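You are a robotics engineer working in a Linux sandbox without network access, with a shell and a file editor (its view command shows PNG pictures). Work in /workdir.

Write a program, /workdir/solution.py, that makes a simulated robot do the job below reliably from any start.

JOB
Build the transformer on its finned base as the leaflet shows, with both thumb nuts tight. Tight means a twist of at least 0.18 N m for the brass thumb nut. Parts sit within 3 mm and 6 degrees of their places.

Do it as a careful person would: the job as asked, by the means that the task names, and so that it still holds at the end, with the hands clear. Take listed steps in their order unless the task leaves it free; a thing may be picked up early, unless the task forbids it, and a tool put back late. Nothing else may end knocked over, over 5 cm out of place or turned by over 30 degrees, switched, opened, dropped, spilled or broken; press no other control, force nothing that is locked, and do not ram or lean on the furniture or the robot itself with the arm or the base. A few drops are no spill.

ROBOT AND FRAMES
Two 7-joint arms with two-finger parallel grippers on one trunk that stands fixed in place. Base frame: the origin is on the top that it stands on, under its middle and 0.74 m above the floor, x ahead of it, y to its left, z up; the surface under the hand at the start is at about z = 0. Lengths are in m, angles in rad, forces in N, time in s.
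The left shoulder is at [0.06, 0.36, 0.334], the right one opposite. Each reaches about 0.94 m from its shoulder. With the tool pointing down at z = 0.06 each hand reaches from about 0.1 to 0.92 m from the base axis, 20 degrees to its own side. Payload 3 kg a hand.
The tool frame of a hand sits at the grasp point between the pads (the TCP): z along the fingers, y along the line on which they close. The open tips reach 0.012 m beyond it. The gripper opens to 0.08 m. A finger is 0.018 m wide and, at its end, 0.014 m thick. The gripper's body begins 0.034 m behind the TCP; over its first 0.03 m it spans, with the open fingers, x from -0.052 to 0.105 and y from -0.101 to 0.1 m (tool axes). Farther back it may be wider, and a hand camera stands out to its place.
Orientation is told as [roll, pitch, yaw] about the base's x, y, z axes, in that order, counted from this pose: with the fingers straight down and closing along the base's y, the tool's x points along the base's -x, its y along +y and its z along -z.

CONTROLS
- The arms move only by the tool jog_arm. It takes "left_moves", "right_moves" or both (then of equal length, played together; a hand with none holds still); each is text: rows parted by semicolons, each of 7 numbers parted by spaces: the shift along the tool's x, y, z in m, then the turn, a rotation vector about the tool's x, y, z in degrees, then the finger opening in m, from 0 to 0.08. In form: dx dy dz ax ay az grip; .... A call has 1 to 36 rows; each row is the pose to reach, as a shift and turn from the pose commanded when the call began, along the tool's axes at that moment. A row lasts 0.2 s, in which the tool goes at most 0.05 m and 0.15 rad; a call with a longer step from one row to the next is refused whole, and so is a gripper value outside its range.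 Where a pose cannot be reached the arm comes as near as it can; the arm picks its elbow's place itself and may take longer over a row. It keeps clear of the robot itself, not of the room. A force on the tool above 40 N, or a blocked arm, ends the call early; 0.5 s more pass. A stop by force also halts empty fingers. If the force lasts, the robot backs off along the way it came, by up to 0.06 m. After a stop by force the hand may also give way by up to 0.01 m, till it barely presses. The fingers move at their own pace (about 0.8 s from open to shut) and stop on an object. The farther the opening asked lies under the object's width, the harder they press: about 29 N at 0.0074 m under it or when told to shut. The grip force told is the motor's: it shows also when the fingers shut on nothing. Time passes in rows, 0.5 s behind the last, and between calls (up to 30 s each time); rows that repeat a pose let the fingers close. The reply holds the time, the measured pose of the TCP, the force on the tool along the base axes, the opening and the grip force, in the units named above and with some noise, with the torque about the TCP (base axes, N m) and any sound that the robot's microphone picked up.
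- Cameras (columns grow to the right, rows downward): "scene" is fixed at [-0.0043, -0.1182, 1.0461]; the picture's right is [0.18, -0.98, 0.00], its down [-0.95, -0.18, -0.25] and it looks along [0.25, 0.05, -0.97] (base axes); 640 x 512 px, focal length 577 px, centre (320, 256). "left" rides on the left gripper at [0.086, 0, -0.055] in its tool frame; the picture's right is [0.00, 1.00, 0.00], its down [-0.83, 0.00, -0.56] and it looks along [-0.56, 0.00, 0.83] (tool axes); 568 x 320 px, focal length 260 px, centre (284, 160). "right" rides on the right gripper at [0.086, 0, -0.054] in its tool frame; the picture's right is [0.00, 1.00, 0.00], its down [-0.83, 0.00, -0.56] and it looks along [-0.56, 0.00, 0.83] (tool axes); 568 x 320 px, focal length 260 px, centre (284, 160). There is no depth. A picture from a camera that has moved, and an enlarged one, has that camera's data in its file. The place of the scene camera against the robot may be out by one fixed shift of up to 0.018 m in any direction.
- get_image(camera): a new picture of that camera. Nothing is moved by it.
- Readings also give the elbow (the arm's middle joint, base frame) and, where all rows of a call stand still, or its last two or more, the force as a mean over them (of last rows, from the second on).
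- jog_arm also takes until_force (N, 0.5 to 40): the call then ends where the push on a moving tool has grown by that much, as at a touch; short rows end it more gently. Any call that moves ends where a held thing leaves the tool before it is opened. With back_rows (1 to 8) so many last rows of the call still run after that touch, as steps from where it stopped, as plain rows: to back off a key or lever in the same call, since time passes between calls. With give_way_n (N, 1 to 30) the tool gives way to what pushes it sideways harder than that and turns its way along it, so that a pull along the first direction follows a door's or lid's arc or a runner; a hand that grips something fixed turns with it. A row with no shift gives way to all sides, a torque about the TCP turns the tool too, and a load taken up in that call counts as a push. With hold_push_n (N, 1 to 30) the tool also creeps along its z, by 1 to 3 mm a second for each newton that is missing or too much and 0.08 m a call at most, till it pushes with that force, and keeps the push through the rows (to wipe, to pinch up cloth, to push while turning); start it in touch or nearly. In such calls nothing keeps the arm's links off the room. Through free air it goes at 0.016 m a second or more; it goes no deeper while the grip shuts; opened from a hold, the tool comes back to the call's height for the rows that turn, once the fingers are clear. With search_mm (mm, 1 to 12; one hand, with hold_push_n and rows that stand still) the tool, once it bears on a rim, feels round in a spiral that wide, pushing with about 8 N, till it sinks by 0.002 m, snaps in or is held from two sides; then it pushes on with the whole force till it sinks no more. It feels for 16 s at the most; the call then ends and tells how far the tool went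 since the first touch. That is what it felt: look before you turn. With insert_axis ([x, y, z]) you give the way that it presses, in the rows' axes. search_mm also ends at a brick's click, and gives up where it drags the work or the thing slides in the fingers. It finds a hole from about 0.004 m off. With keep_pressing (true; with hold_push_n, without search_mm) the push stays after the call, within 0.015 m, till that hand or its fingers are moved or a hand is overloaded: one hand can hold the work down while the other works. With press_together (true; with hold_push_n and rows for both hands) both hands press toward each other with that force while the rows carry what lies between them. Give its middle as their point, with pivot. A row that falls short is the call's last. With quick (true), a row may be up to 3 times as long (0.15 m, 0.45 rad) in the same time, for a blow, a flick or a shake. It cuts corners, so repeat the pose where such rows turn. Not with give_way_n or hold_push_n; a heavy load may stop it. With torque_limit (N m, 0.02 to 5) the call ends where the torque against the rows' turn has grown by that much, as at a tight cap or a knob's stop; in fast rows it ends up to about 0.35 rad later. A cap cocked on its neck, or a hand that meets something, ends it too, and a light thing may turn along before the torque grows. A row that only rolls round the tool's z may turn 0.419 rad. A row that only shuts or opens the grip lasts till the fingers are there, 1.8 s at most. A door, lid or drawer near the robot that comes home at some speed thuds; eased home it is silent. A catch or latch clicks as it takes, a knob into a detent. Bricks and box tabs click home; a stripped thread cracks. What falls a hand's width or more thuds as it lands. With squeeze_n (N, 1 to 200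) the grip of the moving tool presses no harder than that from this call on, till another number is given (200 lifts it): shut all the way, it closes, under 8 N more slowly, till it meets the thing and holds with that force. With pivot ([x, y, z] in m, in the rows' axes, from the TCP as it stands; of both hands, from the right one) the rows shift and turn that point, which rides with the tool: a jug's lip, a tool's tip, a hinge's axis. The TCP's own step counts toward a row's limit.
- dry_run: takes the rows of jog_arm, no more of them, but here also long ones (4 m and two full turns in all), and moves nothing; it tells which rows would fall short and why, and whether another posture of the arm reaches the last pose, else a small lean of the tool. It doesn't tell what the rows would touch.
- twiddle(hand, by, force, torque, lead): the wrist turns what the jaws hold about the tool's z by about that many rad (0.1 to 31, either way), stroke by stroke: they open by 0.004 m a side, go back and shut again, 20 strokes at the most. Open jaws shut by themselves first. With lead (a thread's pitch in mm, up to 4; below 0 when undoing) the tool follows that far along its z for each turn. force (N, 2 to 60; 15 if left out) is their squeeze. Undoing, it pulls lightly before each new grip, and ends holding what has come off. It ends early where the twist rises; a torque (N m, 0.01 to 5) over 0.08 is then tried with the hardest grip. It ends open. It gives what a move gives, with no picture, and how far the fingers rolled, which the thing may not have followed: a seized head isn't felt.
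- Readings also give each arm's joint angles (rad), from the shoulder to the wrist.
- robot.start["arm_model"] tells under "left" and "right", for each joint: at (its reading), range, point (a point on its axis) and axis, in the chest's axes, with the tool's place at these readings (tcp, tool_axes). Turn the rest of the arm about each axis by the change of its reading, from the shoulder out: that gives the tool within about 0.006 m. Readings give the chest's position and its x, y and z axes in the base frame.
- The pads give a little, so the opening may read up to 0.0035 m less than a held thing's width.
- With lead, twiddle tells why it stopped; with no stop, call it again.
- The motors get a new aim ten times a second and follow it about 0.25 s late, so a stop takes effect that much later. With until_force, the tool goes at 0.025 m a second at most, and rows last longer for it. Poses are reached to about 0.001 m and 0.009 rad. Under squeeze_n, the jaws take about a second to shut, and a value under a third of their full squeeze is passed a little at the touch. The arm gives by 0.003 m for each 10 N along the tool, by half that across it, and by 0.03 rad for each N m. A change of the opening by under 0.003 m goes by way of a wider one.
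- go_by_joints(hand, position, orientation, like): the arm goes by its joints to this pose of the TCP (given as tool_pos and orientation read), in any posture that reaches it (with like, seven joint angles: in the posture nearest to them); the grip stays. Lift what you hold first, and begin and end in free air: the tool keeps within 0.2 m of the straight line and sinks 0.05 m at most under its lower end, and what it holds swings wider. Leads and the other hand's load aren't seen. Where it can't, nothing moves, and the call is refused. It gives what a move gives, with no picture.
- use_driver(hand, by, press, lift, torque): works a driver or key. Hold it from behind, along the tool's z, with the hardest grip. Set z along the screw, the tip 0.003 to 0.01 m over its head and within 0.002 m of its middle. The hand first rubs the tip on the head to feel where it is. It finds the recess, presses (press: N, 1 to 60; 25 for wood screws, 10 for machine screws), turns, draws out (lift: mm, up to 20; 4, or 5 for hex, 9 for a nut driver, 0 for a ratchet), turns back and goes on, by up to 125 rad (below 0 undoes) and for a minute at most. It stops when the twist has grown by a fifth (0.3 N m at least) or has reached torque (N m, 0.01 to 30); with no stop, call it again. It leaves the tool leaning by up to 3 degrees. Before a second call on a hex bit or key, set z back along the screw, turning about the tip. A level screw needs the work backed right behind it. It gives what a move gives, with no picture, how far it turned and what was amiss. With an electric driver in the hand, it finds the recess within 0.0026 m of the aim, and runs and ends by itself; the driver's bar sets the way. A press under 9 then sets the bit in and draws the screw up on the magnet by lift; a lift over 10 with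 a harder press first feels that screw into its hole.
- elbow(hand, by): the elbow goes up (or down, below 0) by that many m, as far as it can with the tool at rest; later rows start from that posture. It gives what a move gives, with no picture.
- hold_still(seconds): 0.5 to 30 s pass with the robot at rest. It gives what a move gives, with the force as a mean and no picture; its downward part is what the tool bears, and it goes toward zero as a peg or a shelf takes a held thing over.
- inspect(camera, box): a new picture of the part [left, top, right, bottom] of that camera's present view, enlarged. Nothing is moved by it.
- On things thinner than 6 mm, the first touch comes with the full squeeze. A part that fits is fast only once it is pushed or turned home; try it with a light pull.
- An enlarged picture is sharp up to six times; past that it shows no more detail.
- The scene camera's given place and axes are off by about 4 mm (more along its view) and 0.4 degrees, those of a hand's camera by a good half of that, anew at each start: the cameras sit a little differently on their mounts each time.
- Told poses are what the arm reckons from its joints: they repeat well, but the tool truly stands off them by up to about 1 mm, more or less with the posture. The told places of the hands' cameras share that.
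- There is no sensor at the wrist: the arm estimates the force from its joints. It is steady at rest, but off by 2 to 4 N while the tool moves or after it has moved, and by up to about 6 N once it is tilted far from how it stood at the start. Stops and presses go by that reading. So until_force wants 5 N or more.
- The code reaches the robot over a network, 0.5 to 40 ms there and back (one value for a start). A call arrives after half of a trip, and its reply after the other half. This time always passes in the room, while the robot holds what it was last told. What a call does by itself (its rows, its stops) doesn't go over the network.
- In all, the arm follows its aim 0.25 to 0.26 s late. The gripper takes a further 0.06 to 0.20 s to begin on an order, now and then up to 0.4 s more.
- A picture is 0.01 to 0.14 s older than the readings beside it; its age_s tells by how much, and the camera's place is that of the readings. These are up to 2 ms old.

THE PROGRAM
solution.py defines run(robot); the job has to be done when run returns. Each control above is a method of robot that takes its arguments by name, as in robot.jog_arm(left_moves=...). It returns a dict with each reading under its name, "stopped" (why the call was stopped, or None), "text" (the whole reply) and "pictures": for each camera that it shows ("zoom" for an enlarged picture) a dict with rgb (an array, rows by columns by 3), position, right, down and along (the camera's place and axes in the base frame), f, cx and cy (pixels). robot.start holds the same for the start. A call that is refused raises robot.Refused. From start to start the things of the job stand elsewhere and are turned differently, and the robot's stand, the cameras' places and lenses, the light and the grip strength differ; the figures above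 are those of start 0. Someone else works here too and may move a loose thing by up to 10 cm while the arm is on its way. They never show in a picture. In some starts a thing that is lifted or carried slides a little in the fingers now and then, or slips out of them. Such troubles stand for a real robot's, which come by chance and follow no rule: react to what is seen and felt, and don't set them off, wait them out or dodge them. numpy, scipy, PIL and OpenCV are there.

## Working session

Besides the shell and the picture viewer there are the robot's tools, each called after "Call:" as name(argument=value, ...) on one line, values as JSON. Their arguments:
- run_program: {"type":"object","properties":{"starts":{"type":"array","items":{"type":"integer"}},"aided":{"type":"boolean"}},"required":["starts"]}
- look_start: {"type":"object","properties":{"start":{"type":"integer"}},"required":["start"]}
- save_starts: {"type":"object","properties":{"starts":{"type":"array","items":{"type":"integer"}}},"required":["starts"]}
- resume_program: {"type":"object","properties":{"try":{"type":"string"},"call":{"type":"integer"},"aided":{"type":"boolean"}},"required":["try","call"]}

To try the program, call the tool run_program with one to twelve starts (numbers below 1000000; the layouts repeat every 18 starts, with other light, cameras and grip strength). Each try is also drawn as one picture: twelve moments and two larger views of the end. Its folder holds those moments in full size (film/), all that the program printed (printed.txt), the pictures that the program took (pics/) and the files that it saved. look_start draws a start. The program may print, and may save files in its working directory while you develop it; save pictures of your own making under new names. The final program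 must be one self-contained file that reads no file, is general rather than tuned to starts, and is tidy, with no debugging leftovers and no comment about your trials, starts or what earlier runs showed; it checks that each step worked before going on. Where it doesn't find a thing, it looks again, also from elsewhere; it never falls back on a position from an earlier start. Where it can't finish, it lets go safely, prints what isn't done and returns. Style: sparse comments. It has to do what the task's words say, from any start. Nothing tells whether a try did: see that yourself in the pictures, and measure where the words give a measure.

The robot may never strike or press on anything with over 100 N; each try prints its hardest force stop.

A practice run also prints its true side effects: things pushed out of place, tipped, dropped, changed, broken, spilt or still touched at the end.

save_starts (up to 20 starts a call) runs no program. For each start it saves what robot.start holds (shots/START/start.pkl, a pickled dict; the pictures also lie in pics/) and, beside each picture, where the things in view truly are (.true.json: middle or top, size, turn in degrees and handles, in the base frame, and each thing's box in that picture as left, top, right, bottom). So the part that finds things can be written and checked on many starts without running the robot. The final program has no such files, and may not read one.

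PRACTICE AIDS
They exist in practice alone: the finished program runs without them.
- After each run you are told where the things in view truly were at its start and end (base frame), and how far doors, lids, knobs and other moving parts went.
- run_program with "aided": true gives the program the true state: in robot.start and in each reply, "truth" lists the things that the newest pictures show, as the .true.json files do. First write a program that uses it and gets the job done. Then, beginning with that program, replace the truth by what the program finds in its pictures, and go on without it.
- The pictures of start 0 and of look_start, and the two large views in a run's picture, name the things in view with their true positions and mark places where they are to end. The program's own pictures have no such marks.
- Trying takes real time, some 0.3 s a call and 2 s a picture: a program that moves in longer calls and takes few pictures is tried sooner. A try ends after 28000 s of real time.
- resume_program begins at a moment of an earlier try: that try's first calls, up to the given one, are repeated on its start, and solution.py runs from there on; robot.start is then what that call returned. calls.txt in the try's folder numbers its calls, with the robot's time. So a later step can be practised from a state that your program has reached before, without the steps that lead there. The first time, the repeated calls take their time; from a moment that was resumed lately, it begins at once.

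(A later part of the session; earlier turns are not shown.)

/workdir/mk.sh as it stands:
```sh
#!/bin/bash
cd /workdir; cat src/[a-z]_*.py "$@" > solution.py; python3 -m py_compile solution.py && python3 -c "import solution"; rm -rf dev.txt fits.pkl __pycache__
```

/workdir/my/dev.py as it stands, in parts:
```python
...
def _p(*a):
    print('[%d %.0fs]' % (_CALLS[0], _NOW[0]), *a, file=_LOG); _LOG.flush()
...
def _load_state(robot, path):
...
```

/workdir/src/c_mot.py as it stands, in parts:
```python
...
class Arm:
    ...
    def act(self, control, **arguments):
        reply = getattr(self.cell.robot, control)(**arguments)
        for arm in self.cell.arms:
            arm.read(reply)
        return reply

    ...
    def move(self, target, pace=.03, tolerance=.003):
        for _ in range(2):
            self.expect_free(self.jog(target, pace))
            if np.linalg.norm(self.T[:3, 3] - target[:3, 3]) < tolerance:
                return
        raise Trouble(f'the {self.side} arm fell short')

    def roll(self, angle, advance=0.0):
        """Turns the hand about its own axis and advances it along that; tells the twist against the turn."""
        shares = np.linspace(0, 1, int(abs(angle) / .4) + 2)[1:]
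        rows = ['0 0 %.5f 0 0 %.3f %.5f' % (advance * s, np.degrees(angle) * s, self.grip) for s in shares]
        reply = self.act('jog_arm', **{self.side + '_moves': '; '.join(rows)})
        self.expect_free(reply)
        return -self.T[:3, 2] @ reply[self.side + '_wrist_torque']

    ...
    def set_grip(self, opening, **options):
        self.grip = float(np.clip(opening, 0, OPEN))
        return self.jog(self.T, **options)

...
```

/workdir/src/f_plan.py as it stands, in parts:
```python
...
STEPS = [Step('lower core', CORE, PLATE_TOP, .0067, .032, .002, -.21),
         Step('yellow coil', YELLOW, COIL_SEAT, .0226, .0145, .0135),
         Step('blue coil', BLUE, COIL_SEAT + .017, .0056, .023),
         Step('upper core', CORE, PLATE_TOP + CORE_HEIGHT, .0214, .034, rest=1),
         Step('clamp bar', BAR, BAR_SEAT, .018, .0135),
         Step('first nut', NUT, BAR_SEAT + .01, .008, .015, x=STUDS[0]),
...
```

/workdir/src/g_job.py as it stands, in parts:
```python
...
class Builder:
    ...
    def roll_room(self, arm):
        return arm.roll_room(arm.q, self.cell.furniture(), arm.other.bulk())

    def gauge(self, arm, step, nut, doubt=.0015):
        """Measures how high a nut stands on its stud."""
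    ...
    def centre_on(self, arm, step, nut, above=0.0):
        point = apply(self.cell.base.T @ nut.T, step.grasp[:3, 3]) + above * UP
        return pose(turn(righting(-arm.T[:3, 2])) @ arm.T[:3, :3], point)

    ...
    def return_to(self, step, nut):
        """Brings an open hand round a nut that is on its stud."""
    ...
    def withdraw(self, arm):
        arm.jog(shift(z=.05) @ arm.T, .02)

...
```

```bash
cd /workdir && for r in runs/032_start{0,4,2,9,12} runs/031*; do echo == $r; awk '/>> insert .* nut/{f=1; n=0; print} f&&/LEFT|advance<|NUT \[|until_force|hold_push/{print substr($0,1,190); if(/NUT \[/){n++; if(n>=4)f=0}}' $r/dev.txt | head -40; done
```

```text
== runs/032_start0
[232 284s] >> insert left first nut
[239 290s] left jog_arm insert<g {'until_force': 6} p [ 307.8 -126.5  122.2] err [0.5 0.3 4.8|-0.2 0.3 -0.1] w 25.4 ff 29.3 F [-0.4  0.5  0.7] stopped in row 8 (left hand): the force on the 
[240 292s] left jog_arm insert<g {'hold_push_n': 12, 'give_way_n': 2} p [ 307.8 -126.5  122.2] err [0.0 0.0 0.0|-0.2 -0.1 0.1] w 25.4 ff 28.6 F [ 1.4  2.3 12.5]  
[241 292s] LEFT [6.56 6.56 6.52 6.52 6.59 6.59 6.54 6.54]
[242 294s] left jog_arm advance<carry_out  p [ 307.8 -126.5  121.8] err [0.0 0.0 -0.4|0.0 -0.9 -96.9] w 25.3 ff 29.1 F [1.2 0.3 9.8]  
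[245 299s] NUT [0.1 -0.0 5.4|0.7 0.3 60.0]
[251 308s] NUT [0.0 -0.1 4.6|0.0 0.5 0.0]
[257 320s] NUT [0.1 -0.3 3.9|-0.0 0.6 -0.0]
[263 330s] NUT [0.2 -0.3 3.0|0.1 0.6 0.0]
[331 443s] >> insert left second nut
[339 450s] left jog_arm insert<g {'until_force': 6} p [ 209.7 -124.6  122. ] err [0.3 -0.7 4.6|-0.1 -0.1 0.2] w 25.3 ff 29.0 F [ 0.6 -1.1  2.1] stopped in row 8 (left hand): the force on the
[340 452s] left jog_arm insert<g {'hold_push_n': 12, 'give_way_n': 2} p [ 209.7 -124.7  122. ] err [0.0 -0.1 0.0|-0.0 -0.1 0.0] w 25.3 ff 29.4 F [ 0.   3.5 13.9]  
[341 452s] LEFT [6.67 6.67 6.57 6.57 6.72 6.72 6.63 6.63]
[342 454s] left jog_arm advance<carry_out  p [ 209.5 -124.9  121.6] err [-0.2 -0.3 -0.4|0.1 -0.2 -114.7] w 25.3 ff 28.7 F [ 0.   4.8 12. ]  
[345 459s] NUT [-0.4 -0.0 6.4|0.3 -0.1 60.0]
[351 469s] NUT [-0.2 -0.1 5.6|0.3 0.1 0.0]
[357 480s] NUT [-0.3 -0.1 4.8|0.3 0.1 0.0]
[363 490s] NUT [-0.2 -0.1 4.0|0.3 0.1 0.0]
== runs/032_start4
[205 250s] >> insert left first nut
[212 255s] left jog_arm insert<g {'until_force': 6} p [ 299.2 -151.8  121.6] err [0.5 0.1 3.7|0.2 -0.0 0.1] w 25.2 ff 40.1 F [-0.4 -2.6  0.5] stopped in row 10 (left hand): the force on the 
[213 257s] left jog_arm insert<g {'hold_push_n': 12, 'give_way_n': 2} p [ 299.2 -151.8  121.6] err [0.0 0.0 0.0|-0.2 -0.1 -0.0] w 25.2 ff 39.9 F [ 0.9 -1.2  9.8]  
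[214 257s] LEFT [6.15 6.15 6.25 6.25 6.04 6.04 6.13 6.13]
[215 260s] left jog_arm advance<carry_out  p [ 298.1 -150.6  120.9] err [-1.1 1.2 -0.7|0.1 1.1 130.8] w 25.2 ff 39.7 F [-0.2  4.1 13.7]  
[218 265s] NUT [-0.0 0.2 5.2|-0.2 0.3 -0.0]
[224 276s] NUT [-0.1 0.2 4.6|-0.0 0.6 -0.0]
[230 286s] NUT [-0.1 0.2 3.9|-0.1 0.5 -0.0]
[236 297s] NUT [-0.1 0.1 3.0|-0.2 0.7 -0.0]
[272 353s] >> insert left second nut
[281 363s] left jog_arm insert<g {'until_force': 6} p [ 208.5 -119.7  122. ] err [-0.3 0.4 4.2|-0.0 0.1 -0.2] w 24.8 ff 40.2 F [-0.1 -1.8 -0.6] stopped in row 8 (left hand): the force on the
[282 364s] left jog_arm insert<g {'hold_push_n': 12, 'give_way_n': 2} p [ 208.5 -119.7  121.9] err [0.0 0.0 -0.1|-0.0 -0.1 -0.1] w 24.8 ff 40.1 F [-0.3  0.1 12.7]  
[283 364s] LEFT [6.59 6.59 6.53 6.53 6.47 6.47 6.41 6.41]
[284 368s] left jog_arm advance<carry_out  p [ 207.7 -119.   121.1] err [-0.8 0.7 -0.9|-0.1 -0.3 130.7] w 24.8 ff 40.5 F [-3.3  1.4 13. ]  
[287 372s] NUT [-0.1 -0.1 5.4|-0.1 0.3 -0.0]
[293 382s] NUT [-0.2 -0.0 4.9|-0.0 0.3 -0.0]
[299 393s] NUT [-0.2 -0.1 4.1|-0.1 0.3 -0.0]
[305 404s] NUT [-0.3 -0.1 3.3|0.0 0.2 0.0]
== runs/032_start2
[261 311s] >> insert left first nut
[274 325s] left jog_arm insert<g {'until_force': 6} p [375.8 223.1 121.5] err [0.3 0.5 3.5|0.1 -0.1 -0.2] w 25.0 ff 23.2 F [-0.3  2.4  0.1] stopped in row 8 (left hand): the force on the too
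[275 326s] left jog_arm insert<g {'hold_push_n': 12, 'give_way_n': 2} p [375.8 223.1 121.4] err [0.0 0.0 -0.1|-0.0 0.0 -0.0] w 24.7 ff 22.8 F [-0.4  1.6 11.2]  
[276 326s] LEFT [5.03 5.03 5.07 5.07 4.92 4.92 4.96 4.96]
[277 329s] left jog_arm advance<carry_out  p [375.9 223.5 121. ] err [0.1 0.4 -0.5|0.5 -1.0 -137.1] w 25.0 ff 22.9 F [2.  1.9 9.4]  
[280 334s] NUT [-0.1 -0.1 5.8|-0.4 -0.6 150.0]
[286 344s] NUT [-0.2 0.1 5.0|0.7 0.4 0.0]
[292 354s] NUT [0.0 0.0 4.2|0.9 0.6 0.0]
[298 365s] NUT [-0.2 0.0 3.5|0.8 0.5 0.0]
[334 418s] >> insert left second nut
[343 428s] left jog_arm insert<g {'until_force': 6} p [359.4 131.  122.5] err [-0.2 0.4 4.6|-0.2 0.2 0.1] w 25.0 ff 22.8 F [ 1.3  3.2 -0.2] stopped in row 8 (left hand): the force on the too
[344 430s] left jog_arm insert<g {'hold_push_n': 12, 'give_way_n': 2} p [359.5 131.1 122.4] err [0.1 0.1 -0.1|-0.2 -0.1 -0.1] w 25.0 ff 22.9 F [-0.6 -1.2 10.4]  
[345 430s] LEFT [6.16 6.16 6.21 6.21 6.07 6.07 6.12 6.12]
[346 432s] left jog_arm advance<carry_out  p [359.5 131.4 121.8] err [0.1 0.4 -0.7|-0.5 -0.4 -120.2] w 25.0 ff 23.3 F [ 0.4 -2.1  7.8]  
[349 437s] NUT [-0.1 -0.2 5.2|-0.1 -0.7 120.0]
[355 446s] NUT [-0.1 -0.1 4.4|0.7 0.2 0.0]
[361 456s] NUT [-0.1 -0.2 3.7|0.6 0.4 0.0]
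[367 466s] NUT [-0.2 -0.1 3.1|0.6 0.3 0.0]
== runs/032_start9
[158 181s] >> insert left first nut
[167 187s] left jog_arm insert<g {'until_force': 6} p [ 234.7 -108.8  122.5] err [0.3 0.1 3.7|0.1 0.0 0.2] w 24.8 ff 23.9 F [ 0.7  0.1 -1.6] stopped in row 7 (left hand): the force on the to
[168 189s] left jog_arm insert<g {'hold_push_n': 12, 'give_way_n': 2} p [ 235.4 -109.   119.9] err [0.7 -0.2 -2.6|-0.4 -0.1 -0.1] w 24.8 ff 24.4 F [-0.9 -1.1 10. ]  
[169 189s] LEFT [5.69 5.69 5.72 5.72 5.36 5.36 5.39 5.39]
[170 192s] left jog_arm advance<carry_out  p [ 234.5 -108.   118.2] err [-0.2 0.8 -4.3|-0.9 1.8 130.9] w 24.8 ff 24.1 F [-0.9  2.6 11.1]  
[185 208s] left jog_arm pick<g {'until_force': 8} p [368.9 -56.1  15. ] err [-0.0 -0.1 -0.2|-0.4 0.1 0.2] w 50.8 ff 0.0 F [ 0.3  0.8 -2.6]  
[197 220s] left jog_arm pick<g {'until_force': 8} p [368.6 -55.3  15.6] err [-0.0 0.3 0.2|0.1 -0.2 0.1] w 50.0 ff 0.0 F [ 1.2 -0.1 -0.6]  
[200 224s] >> insert left first nut
[207 228s] left jog_arm insert<g {'until_force': 6} p [ 253.8 -140.   137.7] err [-0.4 -0.3 19.1|0.2 0.5 0.5] w 24.8 ff 24.0 F [-1.1  0.6 -0.5] stopped in row 3 (left hand): the force on the
[208 230s] left jog_arm insert<g {'hold_push_n': 12, 'give_way_n': 2} p [ 254.6 -139.9  137.3] err [0.8 0.1 -0.4|-0.2 -0.3 -0.0] w 24.8 ff 24.0 F [ 1.4 -0.3 11.4]  
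[209 230s] LEFT [21.46 21.46 21.47 21.47 21.13 21.13 21.13 21.13]
[213 233s] left jog_arm insert<g {'until_force': 6} p [ 253.3 -139.   134.7] err [-1.5 0.8 19.2|0.3 0.6 -0.1] w 24.8 ff 24.1 F [-1.6 -1.   0.4] stopped in row 3 (left hand): the force on the
[214 235s] left jog_arm insert<g {'hold_push_n': 12, 'give_way_n': 2} p [ 253.3 -138.9  134.5] err [0.0 0.1 -0.2|-0.1 -0.1 0.1] w 24.8 ff 23.9 F [-2.6  1.5 12.8]  
[215 235s] LEFT [21.47 21.47 21.5  21.5  21.16 21.16 21.19 21.19]
[221 239s] >> insert left first nut
[229 244s] >> insert left first nut
[237 249s] >> insert left first nut
[245 253s] >> insert left first nut
[253 258s] >> insert left first nut
[261 263s] >> insert left first nut
[268 266s] left jog_arm insert<g {'until_force': 6} p [ 255.3 -139.9  134.9] err [0.8 0.3 19.6|0.2 0.4 0.4] w 24.8 ff 23.5 F [-0.3  0.7  0.4] stopped in row 3 (left hand): the force on the t
[269 268s] left jog_arm insert<g {'hold_push_n': 12, 'give_way_n': 2} p [ 255.3 -139.9  134.5] err [0.0 0.0 -0.4|-0.5 -0.1 -0.0] w 24.8 ff 23.9 F [-1.2  0.7 12.7]  
[270 268s] LEFT [21.41 21.41 21.24 21.24 21.37 21.37 21.19 21.19]
[276 273s] >> insert left first nut
[284 277s] >> insert left first nut
[292 282s] >> insert left first nut
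== runs/032_start12
[204 258s] >> insert left first nut
[213 270s] left jog_arm insert<g {'until_force': 6} p [363.1 -25.2 121.8] err [0.1 0.0 4.3|0.1 0.2 0.1] w 25.3 ff 45.0 F [-1.1  1.8  2. ] stopped in row 9 (left hand): the force on the tool 
[214 272s] left jog_arm insert<g {'hold_push_n': 12, 'give_way_n': 2} p [363.  -25.2 121.8] err [-0.1 0.0 0.0|-0.0 -0.0 0.0] w 25.3 ff 45.3 F [-0.5  0.2 11.7]  
[215 272s] LEFT [5.91 5.91 5.77 5.77 5.97 5.97 5.83 5.83]
[216 275s] left jog_arm advance<carry_out  p [364.2 -24.8 120.6] err [1.1 0.4 -1.2|-0.0 0.2 130.9] w 25.3 ff 44.8 F [ 0.9  1.2 13.4]  
[219 280s] NUT [-0.2 -0.0 5.4|-0.4 -0.3 0.0]
[225 290s] NUT [-0.1 -0.1 4.7|-0.5 -0.1 0.0]
[231 301s] NUT [-0.1 -0.2 3.9|-0.7 -0.2 0.0]
[237 312s] NUT [-0.1 -0.1 3.2|-0.5 -0.1 0.0]
[271 364s] >> insert left second nut
[280 374s] left jog_arm insert<g {'until_force': 6} p [351.1  67.3 124.2] err [-0.8 0.2 3.7|0.2 0.1 -0.1] w 24.4 ff 44.9 F [-0.4  1.2  1.8] stopped in row 9 (left hand): the force on the too
[281 376s] left jog_arm insert<g {'hold_push_n': 12, 'give_way_n': 2} p [351.1  67.3 124.1] err [0.0 0.0 -0.1|-0.0 -0.2 -0.0] w 24.4 ff 44.8 F [-0.2  1.8 15.1]  
[282 376s] LEFT [5.55 5.55 5.36 5.36 5.44 5.44 5.25 5.25]
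[283 378s] left jog_arm advance<carry_out  p [351.1  67.3 123.2] err [0.0 0.0 -1.0|-0.0 -0.4 -160.2] w 24.4 ff 45.1 F [-3.5  2.8 12.9]  
[286 383s] NUT [-0.3 -0.4 5.8|-0.0 -0.4 0.0]
[292 389s] NUT [-0.1 -0.3 5.9|0.0 -0.5 -0.0]
[298 395s] NUT [-0.2 -0.4 6.0|0.1 -0.4 -0.0]
[304 401s] NUT [-0.2 -0.3 5.8|0.1 -0.3 -0.0]
== runs/031_start0
== runs/031_start1
== runs/031_start2
== runs/031_start3
== runs/031_start4
== runs/031_start5
== runs/031_start6
== runs/031_start7awk: fatal: cannot open file `runs/031_start0/dev.txt' for reading: No such file or directory
awk: fatal: cannot open file `runs/031_start1/dev.txt' for reading: No such file or directory
awk: fatal: cannot open file `runs/031_start2/dev.txt' for reading: No such file or directory
awk: fatal: cannot open file `runs/031_start3/dev.txt' for reading: No such file or directory
awk: fatal: cannot open file `runs/031_start4/dev.txt' for reading: No such file or directory
awk: fatal: cannot open file `runs/031_start5/dev.txt' for reading: No such file or directory
awk: fatal: cannot open file `runs/031_start6/dev.txt' for reading: No such file or directory
awk: fatal: cannot open file `runs/031_start7/dev.txt' for reading: No such file or directory
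```

```bash
cd /workdir && cat runs/032_start12/printed.txt | head -40; ls runs | tail -30; grep -n "" runs/032_start12/calls.txt | sed -n 280,300p | cut -c1-300
```

```text
second nut: the nut does not go down
second nut: it was not found
second nut: it was not found
second nut: it was not found
second nut: it was not found
second nut: it was not found
second nut: it was not found
second nut: it was not found
second nut: it was not found
second nut: it was not found
second nut: it was not found
second nut: it was not found
trouble second nut it took too many tries
020_start12
021_start0
021_start12
022_start12
023_start12
024_start12
025_start0
025_start12
025_start4
026_start12
027_start0
027_start12
027_start4
028_start12
029_start12
030_start12
031_start0
031_start1
031_start2
031_start3
031_start4
031_start5
031_start6
031_start7
032_start0
032_start12
032_start2
032_start4
032_start7
032_start9
280:280 374.2 s jog_arm
281:281 375.9 s jog_arm
282:282 375.9 s inspect
283:283 378.3 s jog_arm
284:284 379.9 s jog_arm
285:285 383.0 s jog_arm
286:286 383.0 s get_image
287:287 384.1 s jog_arm
288:288 386.1 s jog_arm
289:289 386.8 s jog_arm
290:290 388.1 s jog_arm
291:291 388.9 s jog_arm
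292:292 388.9 s get_image
293:293 390.0 s jog_arm
294:294 392.1 s jog_arm
295:295 392.9 s jog_arm
296:296 394.0 s jog_arm
297:297 394.8 s jog_arm
298:298 394.8 s get_image
299:299 395.9 s jog_arm
300:300 398.0 s jog_arm
```

```bash
cd /workdir && awk '/STATE state5/{f=1} f' runs/032_start9/dev.txt | cut -c1-230 | head -52; cat runs/032_start9/printed.txt
```

```text
[148 168s] STATE state5 148
[148 168s] >> plan first nut
[148 168s] << plan ('left', '[423.0 -14.6 0.0|0.0 0.0 0.0]', 'tool', '[423.0 -14.6 15.0|0.0 0.0 0.0]', 0.14, 3.51, None) cpu 0.7
[148 168s] >> pick 
[151 171s]   recognise#77 nut [423. -15.   8.] [422.9 -16.4 -0.6|-0.0 0.1 0.0]
[151 171s]   fit#78 refit nut share 1.00 n 91 d [-0.1 -1.7 -0.5|-0.0 0.0 -0.0] 
[152 174s] left jog_arm move<pick  p [423.8 -15.8  49.5] err [1.0 0.6 -0.0|-0.1 -0.0 -0.0] w 50.4 ff 0.0 F [-0.5 -0.6 -1.5]  
[153 174s]   fit#79 refit nut share 0.94 n 89 d [0.3 0.3 0.5|0.0 -0.0 -0.0] 
[154 176s] left jog_arm move<pick  p [422.7 -16.6  33.3] err [-0.5 -0.5 -0.2|-0.1 -0.0 -0.0] w 50.4 ff 0.1 F [ 0.7  0.5 -1. ]  
[155 177s] left jog_arm pick<g {'until_force': 8} p [423.4 -16.   15.7] err [0.2 0.1 0.2|0.4 0.0 -0.0] w 50.4 ff 0.1 F [ 0.3  0.8 -0.3]  
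[156 179s] left jog_arm set_grip<grab {'squeeze_n': 200} p [423.3 -15.9  15.6] err [-0.1 0.1 -0.1|0.0 0.0 0.0] w 24.8 ff 23.9 F [ 0.1  0.6 -0.5]  
[157 181s] left jog_arm pick<g  p [423.  -16.4 155.5] err [-0.3 0.4 -0.1|0.0 0.0 0.0] w 24.8 ff 24.2 F [ 0.2  0.1 -3.3]  
[158 181s]   fit#80 check_load nut share 0.92 n 83 d [-0.1 -0.4 0.4|-0.2 0.4 -0.0] 
[158 181s] >> insert left first nut
[161 182s]   fit#81 refit base share 0.91 n 382 d [-0.2 -0.2 0.4|-0.0 0.2 0.0] 
[162 182s]   fit#82 check_load nut share 0.96 n 83 d [0.0 0.0 0.0|-0.0 -0.0 0.0] 
[163 184s] left jog_arm move<line_up  p [ 235.4 -108.5  134.4] err [0.6 0.4 -0.3|-0.1 -0.2 -0.2] w 24.8 ff 23.8 F [ 0.2 -0.4 -2.9]  
[164 184s]   fit#83 refit base share 0.95 n 380 d [-0.3 0.0 0.4|0.1 0.2 0.0] 
[164 184s]   fit#84 check_load nut share 0.96 n 83 d [0.0 -0.0 -0.1|-0.0 0.5 -0.0] 
[165 185s] left jog_arm move<line_up  p [ 234.2 -108.7  132.6] err [-0.3 0.0 0.3|0.1 0.2 -0.2] w 24.8 ff 23.8 F [ 1.  -0.1 -2.7]  
[166 185s]   fit#85 refit base share 0.94 n 382 d [-0.1 -0.1 0.9|0.1 0.1 -0.1] 
[166 185s]   fit#86 check_load nut share 0.98 n 83 d [-0.0 -0.1 0.0|-0.1 0.0 -0.0] 
[167 187s] left jog_arm insert<g {'until_force': 6} p [ 234.7 -108.8  122.5] err [0.3 0.1 3.7|0.1 0.0 0.2] w 24.8 ff 23.9 F [ 0.7  0.1 -1.6] stopped in row 7 (left hand): the force on the tool changed by as much as was asked; the 
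[168 189s] left jog_arm insert<g {'hold_push_n': 12, 'give_way_n': 2} p [ 235.4 -109.   119.9] err [0.7 -0.2 -2.6|-0.4 -0.1 -0.1] w 24.8 ff 24.4 F [-0.9 -1.1 10. ]  
[169 189s]   fit#87 refit base share 0.92 n 358 d [-0.1 0.2 0.7|0.0 0.1 -0.0] 
[169 189s]   fit#88 check_load nut share 0.98 n 83 d [-0.6 0.1 2.3|0.2 0.9 0.0] 
[169 189s] LEFT [5.69 5.69 5.72 5.72 5.36 5.36 5.39 5.39]
[170 192s] left jog_arm advance<carry_out  p [ 234.5 -108.   118.2] err [-0.2 0.8 -4.3|-0.9 1.8 130.9] w 24.8 ff 24.1 F [-0.9  2.6 11.1]  
[171 193s] left jog_arm set_grip<let_go  p [ 234.5 -108.1  118.2] err [0.0 -0.1 0.0|0.0 0.0 -0.1] w 38.8 ff 0.2 F [-1.2 -0.6 -2.4]  
[171 193s] >> run_down left first nut  
[172 196s] left jog_arm g<advance  p [ 233.2 -108.   113.7] err [-1.3 0.0 -4.5|1.3 1.4 -107.6] w 38.8 ff 0.1 F [-4.4  0.8 -1.8]  
[173 196s]   fit#89 refit base share 0.20 n 420 d [-1.9 1.5 -0.3|0.0 0.0 -2.6] 
[175 196s]   recognise#90 base [ 204. -113.   30.] [211.7 -119.7 -4.5|0.1 -0.0 -26.8]
[175 196s] !! run_down the base is not where it was
[175 196s] >> recover
[176 198s] left jog_arm set_grip<recover  p [ 233.7 -107.8  113.5] err [0.5 0.2 -0.2|-0.1 0.0 -0.5] w 50.8 ff 0.0 F [-3.9  1.2 -1.1]  
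[177 200s] left jog_arm recover<g  p [ 233.5 -107.6  159.9] err [0.7 0.1 -0.1|0.1 -0.0 -0.1] w 50.8 ff 0.2 F [ 0.5  1.2 -2. ]  
[178 200s] >> plan first nut
[178 200s] << plan ('left', '[368.7 -54.1 0.0|-0.0 -0.0 -0.0]', 'tool', '[368.7 -54.1 15.0|-0.0 -0.0 -0.0]', 0.14, 3.51, None) cpu 0.6
[178 200s] >> pick 
[181 202s]   recognise#91 nut [369. -54.   8.] [368.8 -56.1 -0.4|-0.0 0.1 -0.0]
[181 202s]   fit#92 refit nut share 1.00 n 91 d [0.0 -2.0 -0.3|-0.0 0.0 -0.0] 
[182 205s] left jog_arm move<pick  p [369.2 -56.   49.8] err [0.4 0.1 0.1|0.1 -0.2 0.1] w 50.8 ff 0.1 F [-0.7 -0.1 -1.2]  
[183 205s]   fit#93 refit nut share 0.96 n 89 d [0.2 0.1 0.2|0.0 0.0 -0.0] 
[184 206s] left jog_arm move<pick  p [369.1 -55.3  33.3] err [0.2 0.7 0.1|0.1 0.2 -0.3] w 50.8 ff 0.0 F [ 0.4  0.3 -0.3]  
[185 208s] left jog_arm pick<g {'until_force': 8} p [368.9 -56.1  15. ] err [-0.0 -0.1 -0.2|-0.4 0.1 0.2] w 50.8 ff 0.0 F [ 0.3  0.8 -2.6]  
[186 209s] left jog_arm set_grip<grab {'squeeze_n': 200} p [368.9 -56.2  15.1] err [0.0 -0.1 0.1|0.0 0.0 0.0] w 24.8 ff 24.1 F [ 0.3  0.4 -2.4]  
[187 212s] left jog_arm pick<g  p [367.8 -55.5 155.1] err [-1.4 -0.2 0.0|0.3 -0.1 -0.0] w 0.0 ff 18.9 F [ 1.1 -0.1 -1.6] stopped in row 8 (left hand): the held thing left the tool; the commanded pose is now the measured one 
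[187 212s] TEXT time: 211.8 | left joints allow a turn about the tool's z of: [5.236, -1.047] | stopped in row 8 (left hand): the held thing left the tool; the commanded pose is now the measured one
[187 212s] !! pick the left arm was stopped: stopped in row 8 (left hand): the held thing left the tool; the commanded pose is now the measured one
[187 212s] >> recover
[188 213s] left jog_arm set_grip<recover  p [367.9 -55.5 155.1] err [0.1 0.0 0.0|0.0 0.0 0.0] w 40.0 ff 0.1 F [ 0.9 -0.2 -1.7]  
first nut: the base is not where it was
first nut: the left arm was stopped: stopped in row 8 (left hand): the held thing left the tool; the commanded pose is now the measured one
first nut: the left arm was stopped: stopped in row 2 (left hand): the force on the tool passed its limit at 48 N (the readings are from after the stop); the commanded pose is now the measured one
first nut: the left arm fell short
first nut: the left arm fell short
first nut: the left arm fell short
first nut: the left arm fell short
first nut: the left arm fell short
first nut: the left arm was stopped: stopped in row 2 (left hand): the force on the tool passed its limit at 46 N (the readings are from after the stop); the commanded pose is now the measured one
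first nut: the left arm fell short
first nut: the left arm fell short
first nut: the left arm fell short
trouble first nut it took too many tries
```

```bash
cd /workdir && grep -n "STATE\|<< plan\|!!" runs/032_start7/dev.txt | cut -c1-220 | head -20; cat my/t5.py; cat my/t5.txt | cut -c1-200 | head -80
```

```text
14:[27 24s] STATE state0 27
16:[27 24s] << plan ('right', '[230.8 -56.9 0.0|-0.0 0.0 3.7]', 'tool', '[232.8 -56.8 32.0|0.0 -12.0 -176.3]', 0.14, 3.51, None) cpu 0.1
25:[44 51s] << plan ('right', '[230.8 -56.9 0.0|-0.0 0.0 3.7]', 'tool', '[232.8 -56.8 32.0|0.0 -12.0 -176.3]', 0.14, 3.51, None) cpu 0.1
57:[71 81s] STATE state1 71
59:[71 81s] << plan ('right', '[226.7 235.9 0.0|-0.0 0.0 143.6]', 'tool', '[237.6 227.9 14.5|-0.0 0.0 143.6]', 0.14, 2.62, None) cpu 0.1
88:[95 108s] STATE state2 95
90:[95 108s] << plan ('right', '[9.7 99.8 0.1|0.0 0.0 56.7]', 'tool', '[15.5 108.7 17.1|-0.0 -14.3 -123.3]', 0.06, 1.17, ('[280.0 300.0 0.0|0.0 0.0 11.7]', 'tool', '[290.3 302.2 17.0|-0.0 -14.3 -168.3]')) cpu 4.2
92:[95 108s] !! pick no clear way for the right arm
96:[97 120s] << plan ('right', '[9.7 99.8 0.1|0.0 0.0 56.7]', 'tool', '[15.5 108.7 17.1|-0.0 -14.3 -123.3]', 0.06, 1.17, ('[280.0 300.0 0.0|0.0 0.0 11.7]', 'tool', '[290.3 302.2 17.0|-0.0 -14.3 -168.3]')) cpu 4.3
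98:[97 120s] !! pick no clear way for the right arm
102:[99 131s] << plan ('right', '[9.7 99.8 0.1|0.0 0.0 56.7]', 'tool', '[15.5 108.7 17.1|-0.0 -14.3 -123.3]', 0.06, 1.17, ('[280.0 300.0 0.0|0.0 0.0 11.7]', 'tool', '[290.3 302.2 17.0|-0.0 -14.3 -168.3]')) cpu 4.2
104:[99 131s] !! pick no clear way for the right arm
108:[101 142s] << plan ('right', '[9.7 99.8 0.1|0.0 0.0 56.7]', 'tool', '[15.5 108.7 17.1|-0.0 -14.3 -123.3]', 0.06, 1.17, ('[280.0 300.0 0.0|0.0 0.0 11.7]', 'tool', '[290.3 302.2 17.0|-0.0 -14.3 -168.3]')) cpu 3.9
110:[101 142s] !! pick no clear way for the right arm
114:[103 153s] << plan ('right', '[9.7 99.8 0.1|0.0 0.0 56.7]', 'tool', '[15.5 108.7 17.1|-0.0 -14.3 -123.3]', 0.06, 1.17, ('[280.0 300.0 0.0|0.0 0.0 11.7]', 'tool', '[290.3 302.2 17.0|-0.0 -14.3 -168.3]')) cpu 4.2
116:[103 153s] !! pick no clear way for the right arm
120:[105 164s] << plan ('right', '[9.7 99.8 0.1|0.0 0.0 56.7]', 'tool', '[15.5 108.7 17.1|-0.0 -14.3 -123.3]', 0.06, 1.17, ('[280.0 300.0 0.0|0.0 0.0 11.7]', 'tool', '[290.3 302.2 17.0|-0.0 -14.3 -168.3]')) cpu 4.2
122:[105 164s] !! pick no clear way for the right arm
126:[107 175s] << plan ('right', '[9.7 99.8 0.1|0.0 0.0 56.7]', 'tool', '[15.5 108.7 17.1|-0.0 -14.3 -123.3]', 0.06, 1.17, ('[280.0 300.0 0.0|0.0 0.0 11.7]', 'tool', '[290.3 302.2 17.0|-0.0 -14.3 -168.3]')) cpu 4.2
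128:[107 175s] !! pick no clear way for the right arm
import pickle,sys,json,time,os
exec(''.join(open('src/'+f).read() for f in sorted(os.listdir('src'))))
np.set_printoptions(precision=3,suppress=True,linewidth=220)
def show(T): return '[%.0f %.0f %.0f|%.0f %.0f %.0f]' % (*T[:3, 3] * 1e3, *np.degrees(Rotation.from_matrix(T[:3, :3]).as_euler('xyz')))
def setup(i):
    class R: start=pickle.load(open(f'shots/{i}/start.pkl','rb'))
    b=Builder(R); c=b.cell
    for t in json.load(open(f'shots/{i}/pics/000_scene.true.json'))['things']:
        T=flat(*t['centre'][:2],np.radians(t['yaw']))
        if t['name']=='leaflet': c.leaflet=T@spin(z=PI/2)@shift(-.0965); continue
        sh={'transformer base':BASE,'ferrite core':CORE,'clamp bar':BAR,'brass thumb nut':NUT}.get(t['name']) or (YELLOW if t['size'][2]<.02 else BLUE)
        c.things.append(Thing(sh,T@sh.rests[1 if t['tilt'] else 0]))
    for a in c.arms: a.q=PARK
    return b
def chain(b,step):
    s=''
    for _ in range(4):
        g,pl=b.planner.plan(step)
        s+=g.arm.side[0]+'%.1f'%g.merit
        if pl is None: return g.thing,s
        s+='(%s -> %s %s)'%(show(g.thing.T@g.G@pose(TOOL_DOWN)),show(pl.thing.T),show(pl.thing.T@g.G@pose(TOOL_DOWN))); g.thing.T=pl.rest
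    raise Trouble('loop '+s)
def one(i):
    b=setup(i); c=b.cell; out=[]; t=time.time()
    for step in STEPS:
        try:
            if not c.known(step.shape): out.append('-'); continue
            th,s=chain(b,step)
            c.things.remove(th); c.built.append(Thing(step.shape,step.seat)); out.append(s)
        except Trouble as e: out.append('FAIL(%s)'%e)
    return ' '.join(map(str,(i,*out,'%.0fs'%(time.time()-t))))
if __name__=='__main__':
    from multiprocessing import Pool
    with Pool(2) as p:
        for o in p.imap(one,[int(a) for a in sys.argv[1:]] or sorted(set(range(18))-{1,2,5,17})): print(o,flush=True)
0 r3.1 l2.3 l3.3 l3.3 r1.4([217 -516 14|0 32 -24] -> [240 100 0|0 0 -159] [240 100 14|0 32 21])l2.4 l2.6 r2.3 5s
3 l1.0([205 408 22|-0 52 -6] -> [320 400 0|0 0 -6] [321 405 22|0 52 84])l2.7 FAIL(no way to take hold of it) r2.4 r2.4 FAIL(no way to take hold of it) r2.2 l2.1 26s
4 l2.9 l2.7 l2.7 l2.9 l1.3([488 -270 14|0 -26 -31] -> [280 100 0|0 0 104] [280 100 14|0 -26 104])l3.1 l3.3 l3.3 3s
6 r3.0 r1.6([148 137 14|0 0 27] -> [360 350 0|0 0 117] [360 350 14|0 0 27])r3.0 r1.2([130 221 17|0 -26 112] -> [360 350 0|0 0 -23] [370 346 17|0 -26 157])r2.6 r2.3 l1.5([137 -158 14|0 -14 -93] -> [240
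7 r3.3 r2.2 r1.0([12 108 17|0 -14 -123] -> [480 -350 0|0 0 -123] [486 -341 17|0 -14 -123])r3.3 r2.1 l0.5([52 -169 14|0 0 -77] -> [200 -100 0|0 0 -167] [205 -99 14|0 0 13])r2.5 r1.5([425 -212 14|0 -26 
8 l3.2 r3.3 r1.5([256 353 17|-0 -14 126] -> [520 -150 0|0 0 171] [520 -150 17|0 -14 -99])r3.3 r3.3 l0.7([184 17 14|0 43 84] -> [200 -100 0|0 0 -51] [200 -100 14|0 43 -51])l3.0 r3.3 l3.3 10s
9 l3.3 l3.3 l3.3 l3.3 l3.3 l3.3 l3.3 2s
10 l1.6([215 -171 23|0 -26 -173] -> [347 -240 20|-101 0 -128] [355 -246 18|0 53 142])r1.6([364 -253 17|0 -26 142] -> [320 -252 2|-6 0 7] [320 -253 23|-0 58 -83])l3.3 r3.3 r1.5([245 323 17|0 -26 -171] 
11 l2.9 r3.3 l2.4 l3.3 l2.6 l3.3 r2.2 6s
12 l3.3 r3.2 r1.9([244 315 17|0 -14 131] -> [320 250 0|0 0 -139] [320 250 17|0 -14 131])r3.3 l3.3 l3.3 l3.0 l2.4 6s
13 r3.2 r3.3 l2.5 l3.3 l0.7([177 -218 14|0 -14 -155] -> [320 -250 0|0 0 -155] [364 -230 14|0 -14 -155])l3.3 l3.3 l3.3 8s
14 l3.2 l3.2 l2.7 l3.3 l2.4 l3.3 l2.6 2s
15 r1.6([115 124 22|0 0 -100] -> [360 200 0|0 0 -100] [359 195 22|0 0 -100])r3.3 r1.8([220 263 14|0 -14 139] -> [280 200 0|0 0 139] [280 200 14|0 -14 139])r3.3 l2.0([509 245 17|0 0 -60] -> [320 200 0|
16 r3.3 r3.3 l2.2 l3.0 l0.7([206 -216 14|-0 -26 -65] -> [320 -300 0|0 0 25] [320 -300 14|0 -26 -155])l3.1 r3.3 l3.0 6s
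```

```bash
cd /workdir && cat my/p3.py; grep -n "TRUTH\|TWIST\|WRUNG" runs/032_start2/dev.txt | cut -c1-220
```

```text
def _truth(b, side='left'):
    r = b.cell.robot.get_image(camera=side)
    return ' '.join('%s %s %.1f' % (t['name'][-4:], np.round(np.array(t['centre']) * 1e3, 1), t['yaw']) for t in r.get('truth', []) if 'nut' in t['name'] or 'base' in t['name'])
def run(robot):
    b = _load_state(robot, '/workdir/runs/027_start12/state6.pkl')
    arm = b.cell.arms[0]; R = b.cell.robot
    _p([t for t in R.get_image(camera='left')['truth'] if 'nut' in t['name']])
    def step(a, g, dz=0, n=3, m=1, **k):
        r = R.jog_arm(left_moves='; '.join('0 0 %.5f 0 0 %.3f %.4f' % (dz * min(1, j / m), np.degrees(a) * min(1, j / m), g) for j in range(1, n + m)), **k); arm.read(r)
        return r
    def show(tag, r, t=False):
        _p(tag, 'yaw %.3f' % r['left_orientation'][2], 'q7 %.3f' % arm.q[6], 'w %.1f' % (arm.width * 1e3), 'ff', r['left_finger_force'], 'F', arm.force, 'M', r['left_wrist_torque'][2], r['stopped'] or '', _truth(b) if t else '')
    def series(tag, n, a, g):
        out = []
        for k in range(n):
            r = step(a, g, n=1); out.append((r['left_wrist_torque'][2], r['left_orientation'][2] + a * (k + 1), r['left_force'][2], r['left_gripper_width'] * 1e3))
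        out = np.array(out)
        _p(tag, 'M %.3f +- %.3f' % (out[5:, 0].mean(), out[5:, 0].std() / np.sqrt(n - 5)), 'lagged yaw %.4f +- %.4f' % (out[5:, 1].mean(), out[5:, 1].std() / np.sqrt(n - 5)), 'Fz %.2f' % out[5:, 2].mean(), _truth(b))
        _p(out[:, 0]); _p(out[:, 3])
    step(-2.2, .04, m=7); step(0, 0, n=1); step(3.0, 0, .0005, m=10); step(0, .04); step(-3.0, .04, m=10)
    step(0, 0, n=1); show('snug', step(1.1, 0, m=6), True); step(0, .04); step(-1.1, .04, m=4)
    for rep in range(2):
        series('free', 45, .012, .04); step(-.54, .04, m=3)
        step(0, 0, n=1); series('spin', 45, .012, 0); step(0, .04); step(-.54, .04, m=3)
    step(0, 0, n=1, squeeze_n=30); series('slip30', 45, .012, 0); step(0, .04); step(-.54, .04, m=3)
    series('free', 45, .012, .04)
439:[396 512s] TRUTH before base [365. 178.  55.] 78.0  bar [366. 179.  96.] 78.0  nut [375. 224. 109.] -161.0  nut [356. 132. 109.] -106.0
447:[425 532s] TWIST [-0.02  0.14  0.03  0.02 -0.07 -0.08 -0.1   0.03  0.04] 0.005366747945873098 0.00482682386473574
449:[435 539s] TWIST [ 0.02 -0.04  0.08  0.11  0.12  0.03  0.11 -0.03  0.06] 0.0625636739277818 0.2571151970788436
451:[445 545s] TWIST [-0.02  0.04  0.08  0.05  0.15  0.13  0.12  0.16  0.24] 0.12535731331610972 0.01832214942150757
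453:[455 552s] TWIST [0.25 0.21 0.19 0.23 0.28 0.3  0.22 0.32 0.27] 0.2566077061411144 0.18915800796679608
455:[465 558s] TWIST [0.17 0.13 0.1  0.14 0.12 0.1  0.16 0.07 0.11] 0.2566077061411144 0.4700903425036571
457:[475 565s] TWIST [0.12 0.12 0.06 0.16 0.16 0.14 0.01 0.02 0.13] 0.2566077061411144 0.282926045298891
459:[477 566s] TRUTH after base [365. 178.  55.] 78.0  bar [366. 179.  96.] 78.0  nut [375. 224. 109.] -161.0  nut [355. 132. 109.] -169.0
460:[477 566s] WRUNG 0.2566077061411144
486:[496 594s] TRUTH before base [365. 179.  55.] 73.0  bar [366. 180.  96.] 73.0  nut [379. 224. 109.] 67.0  nut [351. 134. 109.] -174.0
494:[525 614s] TWIST [ 0.19  0.2   0.16  0.08  0.07  0.14  0.17  0.11 -0.01] 0.13793814486718106 0.09501039094662717
496:[535 620s] TWIST [ 0.04 -0.15 -0.   -0.    0.17  0.28  0.23  0.31  0.24] 0.13793814486718106 0.30750874264151495
498:[545 627s] TWIST [ 0.12  0.12  0.08  0.15  0.12  0.11 -0.02  0.11  0.12] 0.19170365431606146 0.4019261051176053
500:[555 633s] TWIST [ 0.01  0.04  0.11  0.05 -0.12 -0.15  0.12  0.19  0.22] 0.19170365431606146 0.3803278805444554
502:[565 640s] TWIST [ 0.24  0.15  0.19  0.12  0.06 -0.   -0.    0.03  0.09] 0.19170365431606146 0.501270980682486
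504:[567 641s] TRUTH after base [365. 179.  55.] 72.0  bar [366. 180.  96.] 72.0  nut [379. 224. 109.] 60.0  nut [351. 135. 109.] -175.0
505:[567 641s] WRUNG 0.19170365431606146
522:[579 656s] TRUTH before base [365. 179.  55.] 72.0  bar [366. 180.  96.] 72.0  nut [379. 224. 109.] 60.0  nut [350. 135. 109.] -175.0
530:[608 676s] TWIST [-0.   -0.06  0.18  0.3   0.32  0.2   0.12  0.11  0.08] 0.15205029058224662 0.2711381714338372
532:[618 682s] TWIST [-0.03 -0.02  0.16  0.14  0.19  0.2   0.12  0.13 -0.01] 0.15589719216130019 0.483843440557782
534:[628 689s] TWIST [-0.    0.09  0.25  0.26  0.24  0.3   0.3   0.36  0.28] 0.25604919947820864 0.5338787697777868
536:[638 695s] TWIST [0.19 0.25 0.14 0.12 0.01 0.14 0.14 0.06 0.06] 0.2685563725319227 0.4461427024524789
538:[648 702s] TWIST [0.06 0.19 0.2  0.24 0.18 0.23 0.18 0.26 0.23] 0.2685563725319227 0.5321839049906735
540:[650 703s] TRUTH after base [365. 179.  55.] 71.0  bar [366. 179.  96.] 71.0  nut [380. 224. 109.] 59.0  nut [350. 135. 109.] -177.0
541:[650 703s] WRUNG 0.2685563725319227
```

```bash
cd /workdir && grep -n "STATE" runs/032_start2/dev.txt && cat > my/p4.py <<'EOF'

def _rel(b, side='left'):
    tr = b.cell.robot.get_image(camera=side)['truth']
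    base = [t for t in tr if 'base' in t['name']][0]
    nuts = sorted([t for t in tr if 'nut' in t['name']], key=lambda t: t['centre'][1])
    return 'base %.0f rel %s' % (base['yaw'], [(t['yaw'] - base['yaw']) % 360 for t in nuts])
def run(robot):
    b = _load_state(robot, '/workdir/runs/032_start2/state7.pkl')
    step, nut = STEPS[-1], b.cell.built[-1]
    arm = b.return_to(step, nut); R = b.cell.robot
    def ready(squeeze, back=0.0):
        arm.set_grip(.04)
        arm.roll(b.roll_room(arm)[0] + .2 + back); b.gauge(arm, step, nut); arm.move(b.centre_on(arm, step, nut)); arm.set_grip(0, squeeze_n=squeeze)
    def raw(rows, **k):
        r = arm.act('jog_arm', left_moves='; '.join('0 0 0 0 0 %.2f 0' % np.degrees(a) for a in rows), **k); return r
    _p('PROBE start', _rel(b))
    for rep in range(2):
        ready(200); arm.roll(2.4); _p('PROBE normal', _rel(b))
    for rep in range(2):
        ready(200)
        try: r = raw([1.2, 2.4, 2.4], quick=True)
        except robot.Refused as e: r = raw([.44, .88, 1.32, 1.76, 2.2, 2.2], quick=True)
        _p('PROBE quick', _rel(b), r['stopped'])
    ready(200, 1); arm.set_grip(.04)
    r = arm.act('twiddle', hand='left', by=2, torque=.3, lead=1); _p('PROBE twiddle', _rel(b))
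    for cycle in range(3):
        ready(200, 2.0); arm.roll(-1.9); _p('PROBE undone', _rel(b))
        ready(200); out = []
        for k in range(8):
            out += [arm.roll(.015, .000002) for _ in range(20)]
            _p('PROBE ramp %d' % k, 'M %.3f' % np.mean(out[-20:]), 'last10 %.3f' % np.mean(out[-10:]), _rel(b), 'w %.1f' % (arm.width * 1e3))
        _p('RAMP', list(np.round(out, 3)))
    ready(200, 2.0); arm.roll(-1.9); _p('PROBE undone', _rel(b))
    for sq in (4, 8, 12, 16, 20, 200):
        ready(sq); r = raw(np.arange(1, 25) * .1); _p('PROBE squeeze', sq, r['left_finger_force'], _rel(b))
    ready(200); arm.roll(2.4); _p('PROBE normal', _rel(b))
    arm.set_grip(.04); b.withdraw(arm)
EOF
./mk.sh my/dev.py my/p4.py
```

```text
10:[15 9s] STATE state0 15
71:[78 101s] STATE state1 78
102:[101 124s] STATE state2 101
153:[146 180s] STATE state3 146
202:[188 220s] STATE state4 188
261:[249 295s] STATE state5 249
348:[321 402s] STATE state6 321
462:[478 567s] STATE state7 478
```

Call:
resume_program(try="032_start2", call=478, aided=true)

```text
start 2: the program crashed; ended at 734 s after 210 calls; force stops 0; side effects: tx nut1 is still touched; picture: runs/033_start2/film.png
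truly, at the start (base frame, m): 
truly, at the end (base frame, m): transformer base middle [0.371, 0.195, 0.055], turned 63.0 degrees; ferrite core middle [0.371, 0.195, 0.042], turned -117.0 degrees; wound coil middle [0.371, 0.195, 0.044], turned -117.0 degrees; wound coil middle [0.371, 0.195, 0.066], turned 63.0 degrees; ferrite core middle [0.371, 0.195, 0.075], turned -117.0 degrees; clamp bar middle [0.372, 0.195, 0.096], turned 63.0 degrees; brass thumb nut middle [0.392, 0.237, 0.109], turned -176.0 degrees; brass thumb nut middle [0.35, 0.153, 0.109], turned 164.0 degrees; leaflet middle [0.575, 0.142, 0.133], turned -89.0 degrees
Traceback (most recent call last):
  File "solution.py", line 1709, in run
    out += [arm.roll(.015, .000002) for _ in range(20)]
            ~~~~~~~~^^^^^^^^^^^^^^^
  File "solution.py", line 692, in roll
    self.expect_free(reply)
    ~~~~~~~~~~~~~~~~^^^^^^^
  File "solution.py", line 701, in expect_free
    raise Trouble(f'the {self.side} arm was stopped: {reply["stopped"]}')
<run_path>.Trouble: the left arm was stopped: stopped in row 1 (left hand): the held thing left the tool; the commanded pose is now the measured one
```

```bash
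cd /workdir; grep "PROBE\|TEXT\|RAMP" runs/033_start2/dev.txt | cut -c1-400; tail -5 runs/033_start2/dev.txt | cut -c1-250
```

```text
[483 573s] PROBE start base 78 rel [113.0, 121.0]
[490 581s] PROBE normal base 75 rel [109.0, 120.0]
[497 589s] PROBE normal base 74 rel [109.0, 120.0]
[504 596s] PROBE quick base 72 rel [106.0, 121.0] None
[511 603s] PROBE quick base 69 rel [105.0, 120.0] None
[519 619s] PROBE twiddle base 68 rel [105.0, 121.0]
[526 625s] PROBE undone base 70 rel [109.0, 121.0]
[552 644s] PROBE ramp 0 M 0.060 last10 0.039 base 70 rel [108.0, 121.0] w 25.5
[573 658s] PROBE ramp 1 M 0.058 last10 0.159 base 70 rel [106.0, 120.0] w 25.2
[594 672s] PROBE ramp 2 M 0.041 last10 -0.047 base 69 rel [106.0, 121.0] w 25.2
[615 686s] PROBE ramp 3 M 0.010 last10 0.104 base 69 rel [103.0, 120.0] w 25.2
[636 700s] PROBE ramp 4 M 0.063 last10 0.003 base 68 rel [103.0, 120.0] w 25.2
[657 714s] PROBE ramp 5 M 0.097 last10 0.164 base 67 rel [102.0, 120.0] w 25.2
[678 728s] PROBE ramp 6 M 0.060 last10 0.014 base 66 rel [101.0, 120.0] w 24.2
[686 734s] TEXT time: 734.1 | left joints allow a turn about the tool's z of: [3.665, -2.793] | stopped in row 1 (left hand): the held thing left the tool; the commanded pose is now the measured one
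[636 700s] PROBE ramp 4 M 0.063 last10 0.003 base 68 rel [103.0, 120.0] w 25.2
[657 714s] PROBE ramp 5 M 0.097 last10 0.164 base 67 rel [102.0, 120.0] w 25.2
[678 728s] PROBE ramp 6 M 0.060 last10 0.014 base 66 rel [101.0, 120.0] w 24.2
[686 734s] left jog_arm <module><_run_code  p [352.3 131.1 116.5] err [0.0 -1.0 -0.2|0.1 -0.4 -126.2] w 0.0 ff 15.6 F [-0.3 -0.6 -2.6] stopped in row 1 (left hand): the held thing left the tool; the commanded pose is now the measured one 
[686 734s] TEXT time: 734.1 | left joints allow a turn about the tool's z of: [3.665, -2.793] | stopped in row 1 (left hand): the held thing left the tool; the commanded pose is now the measured one
```

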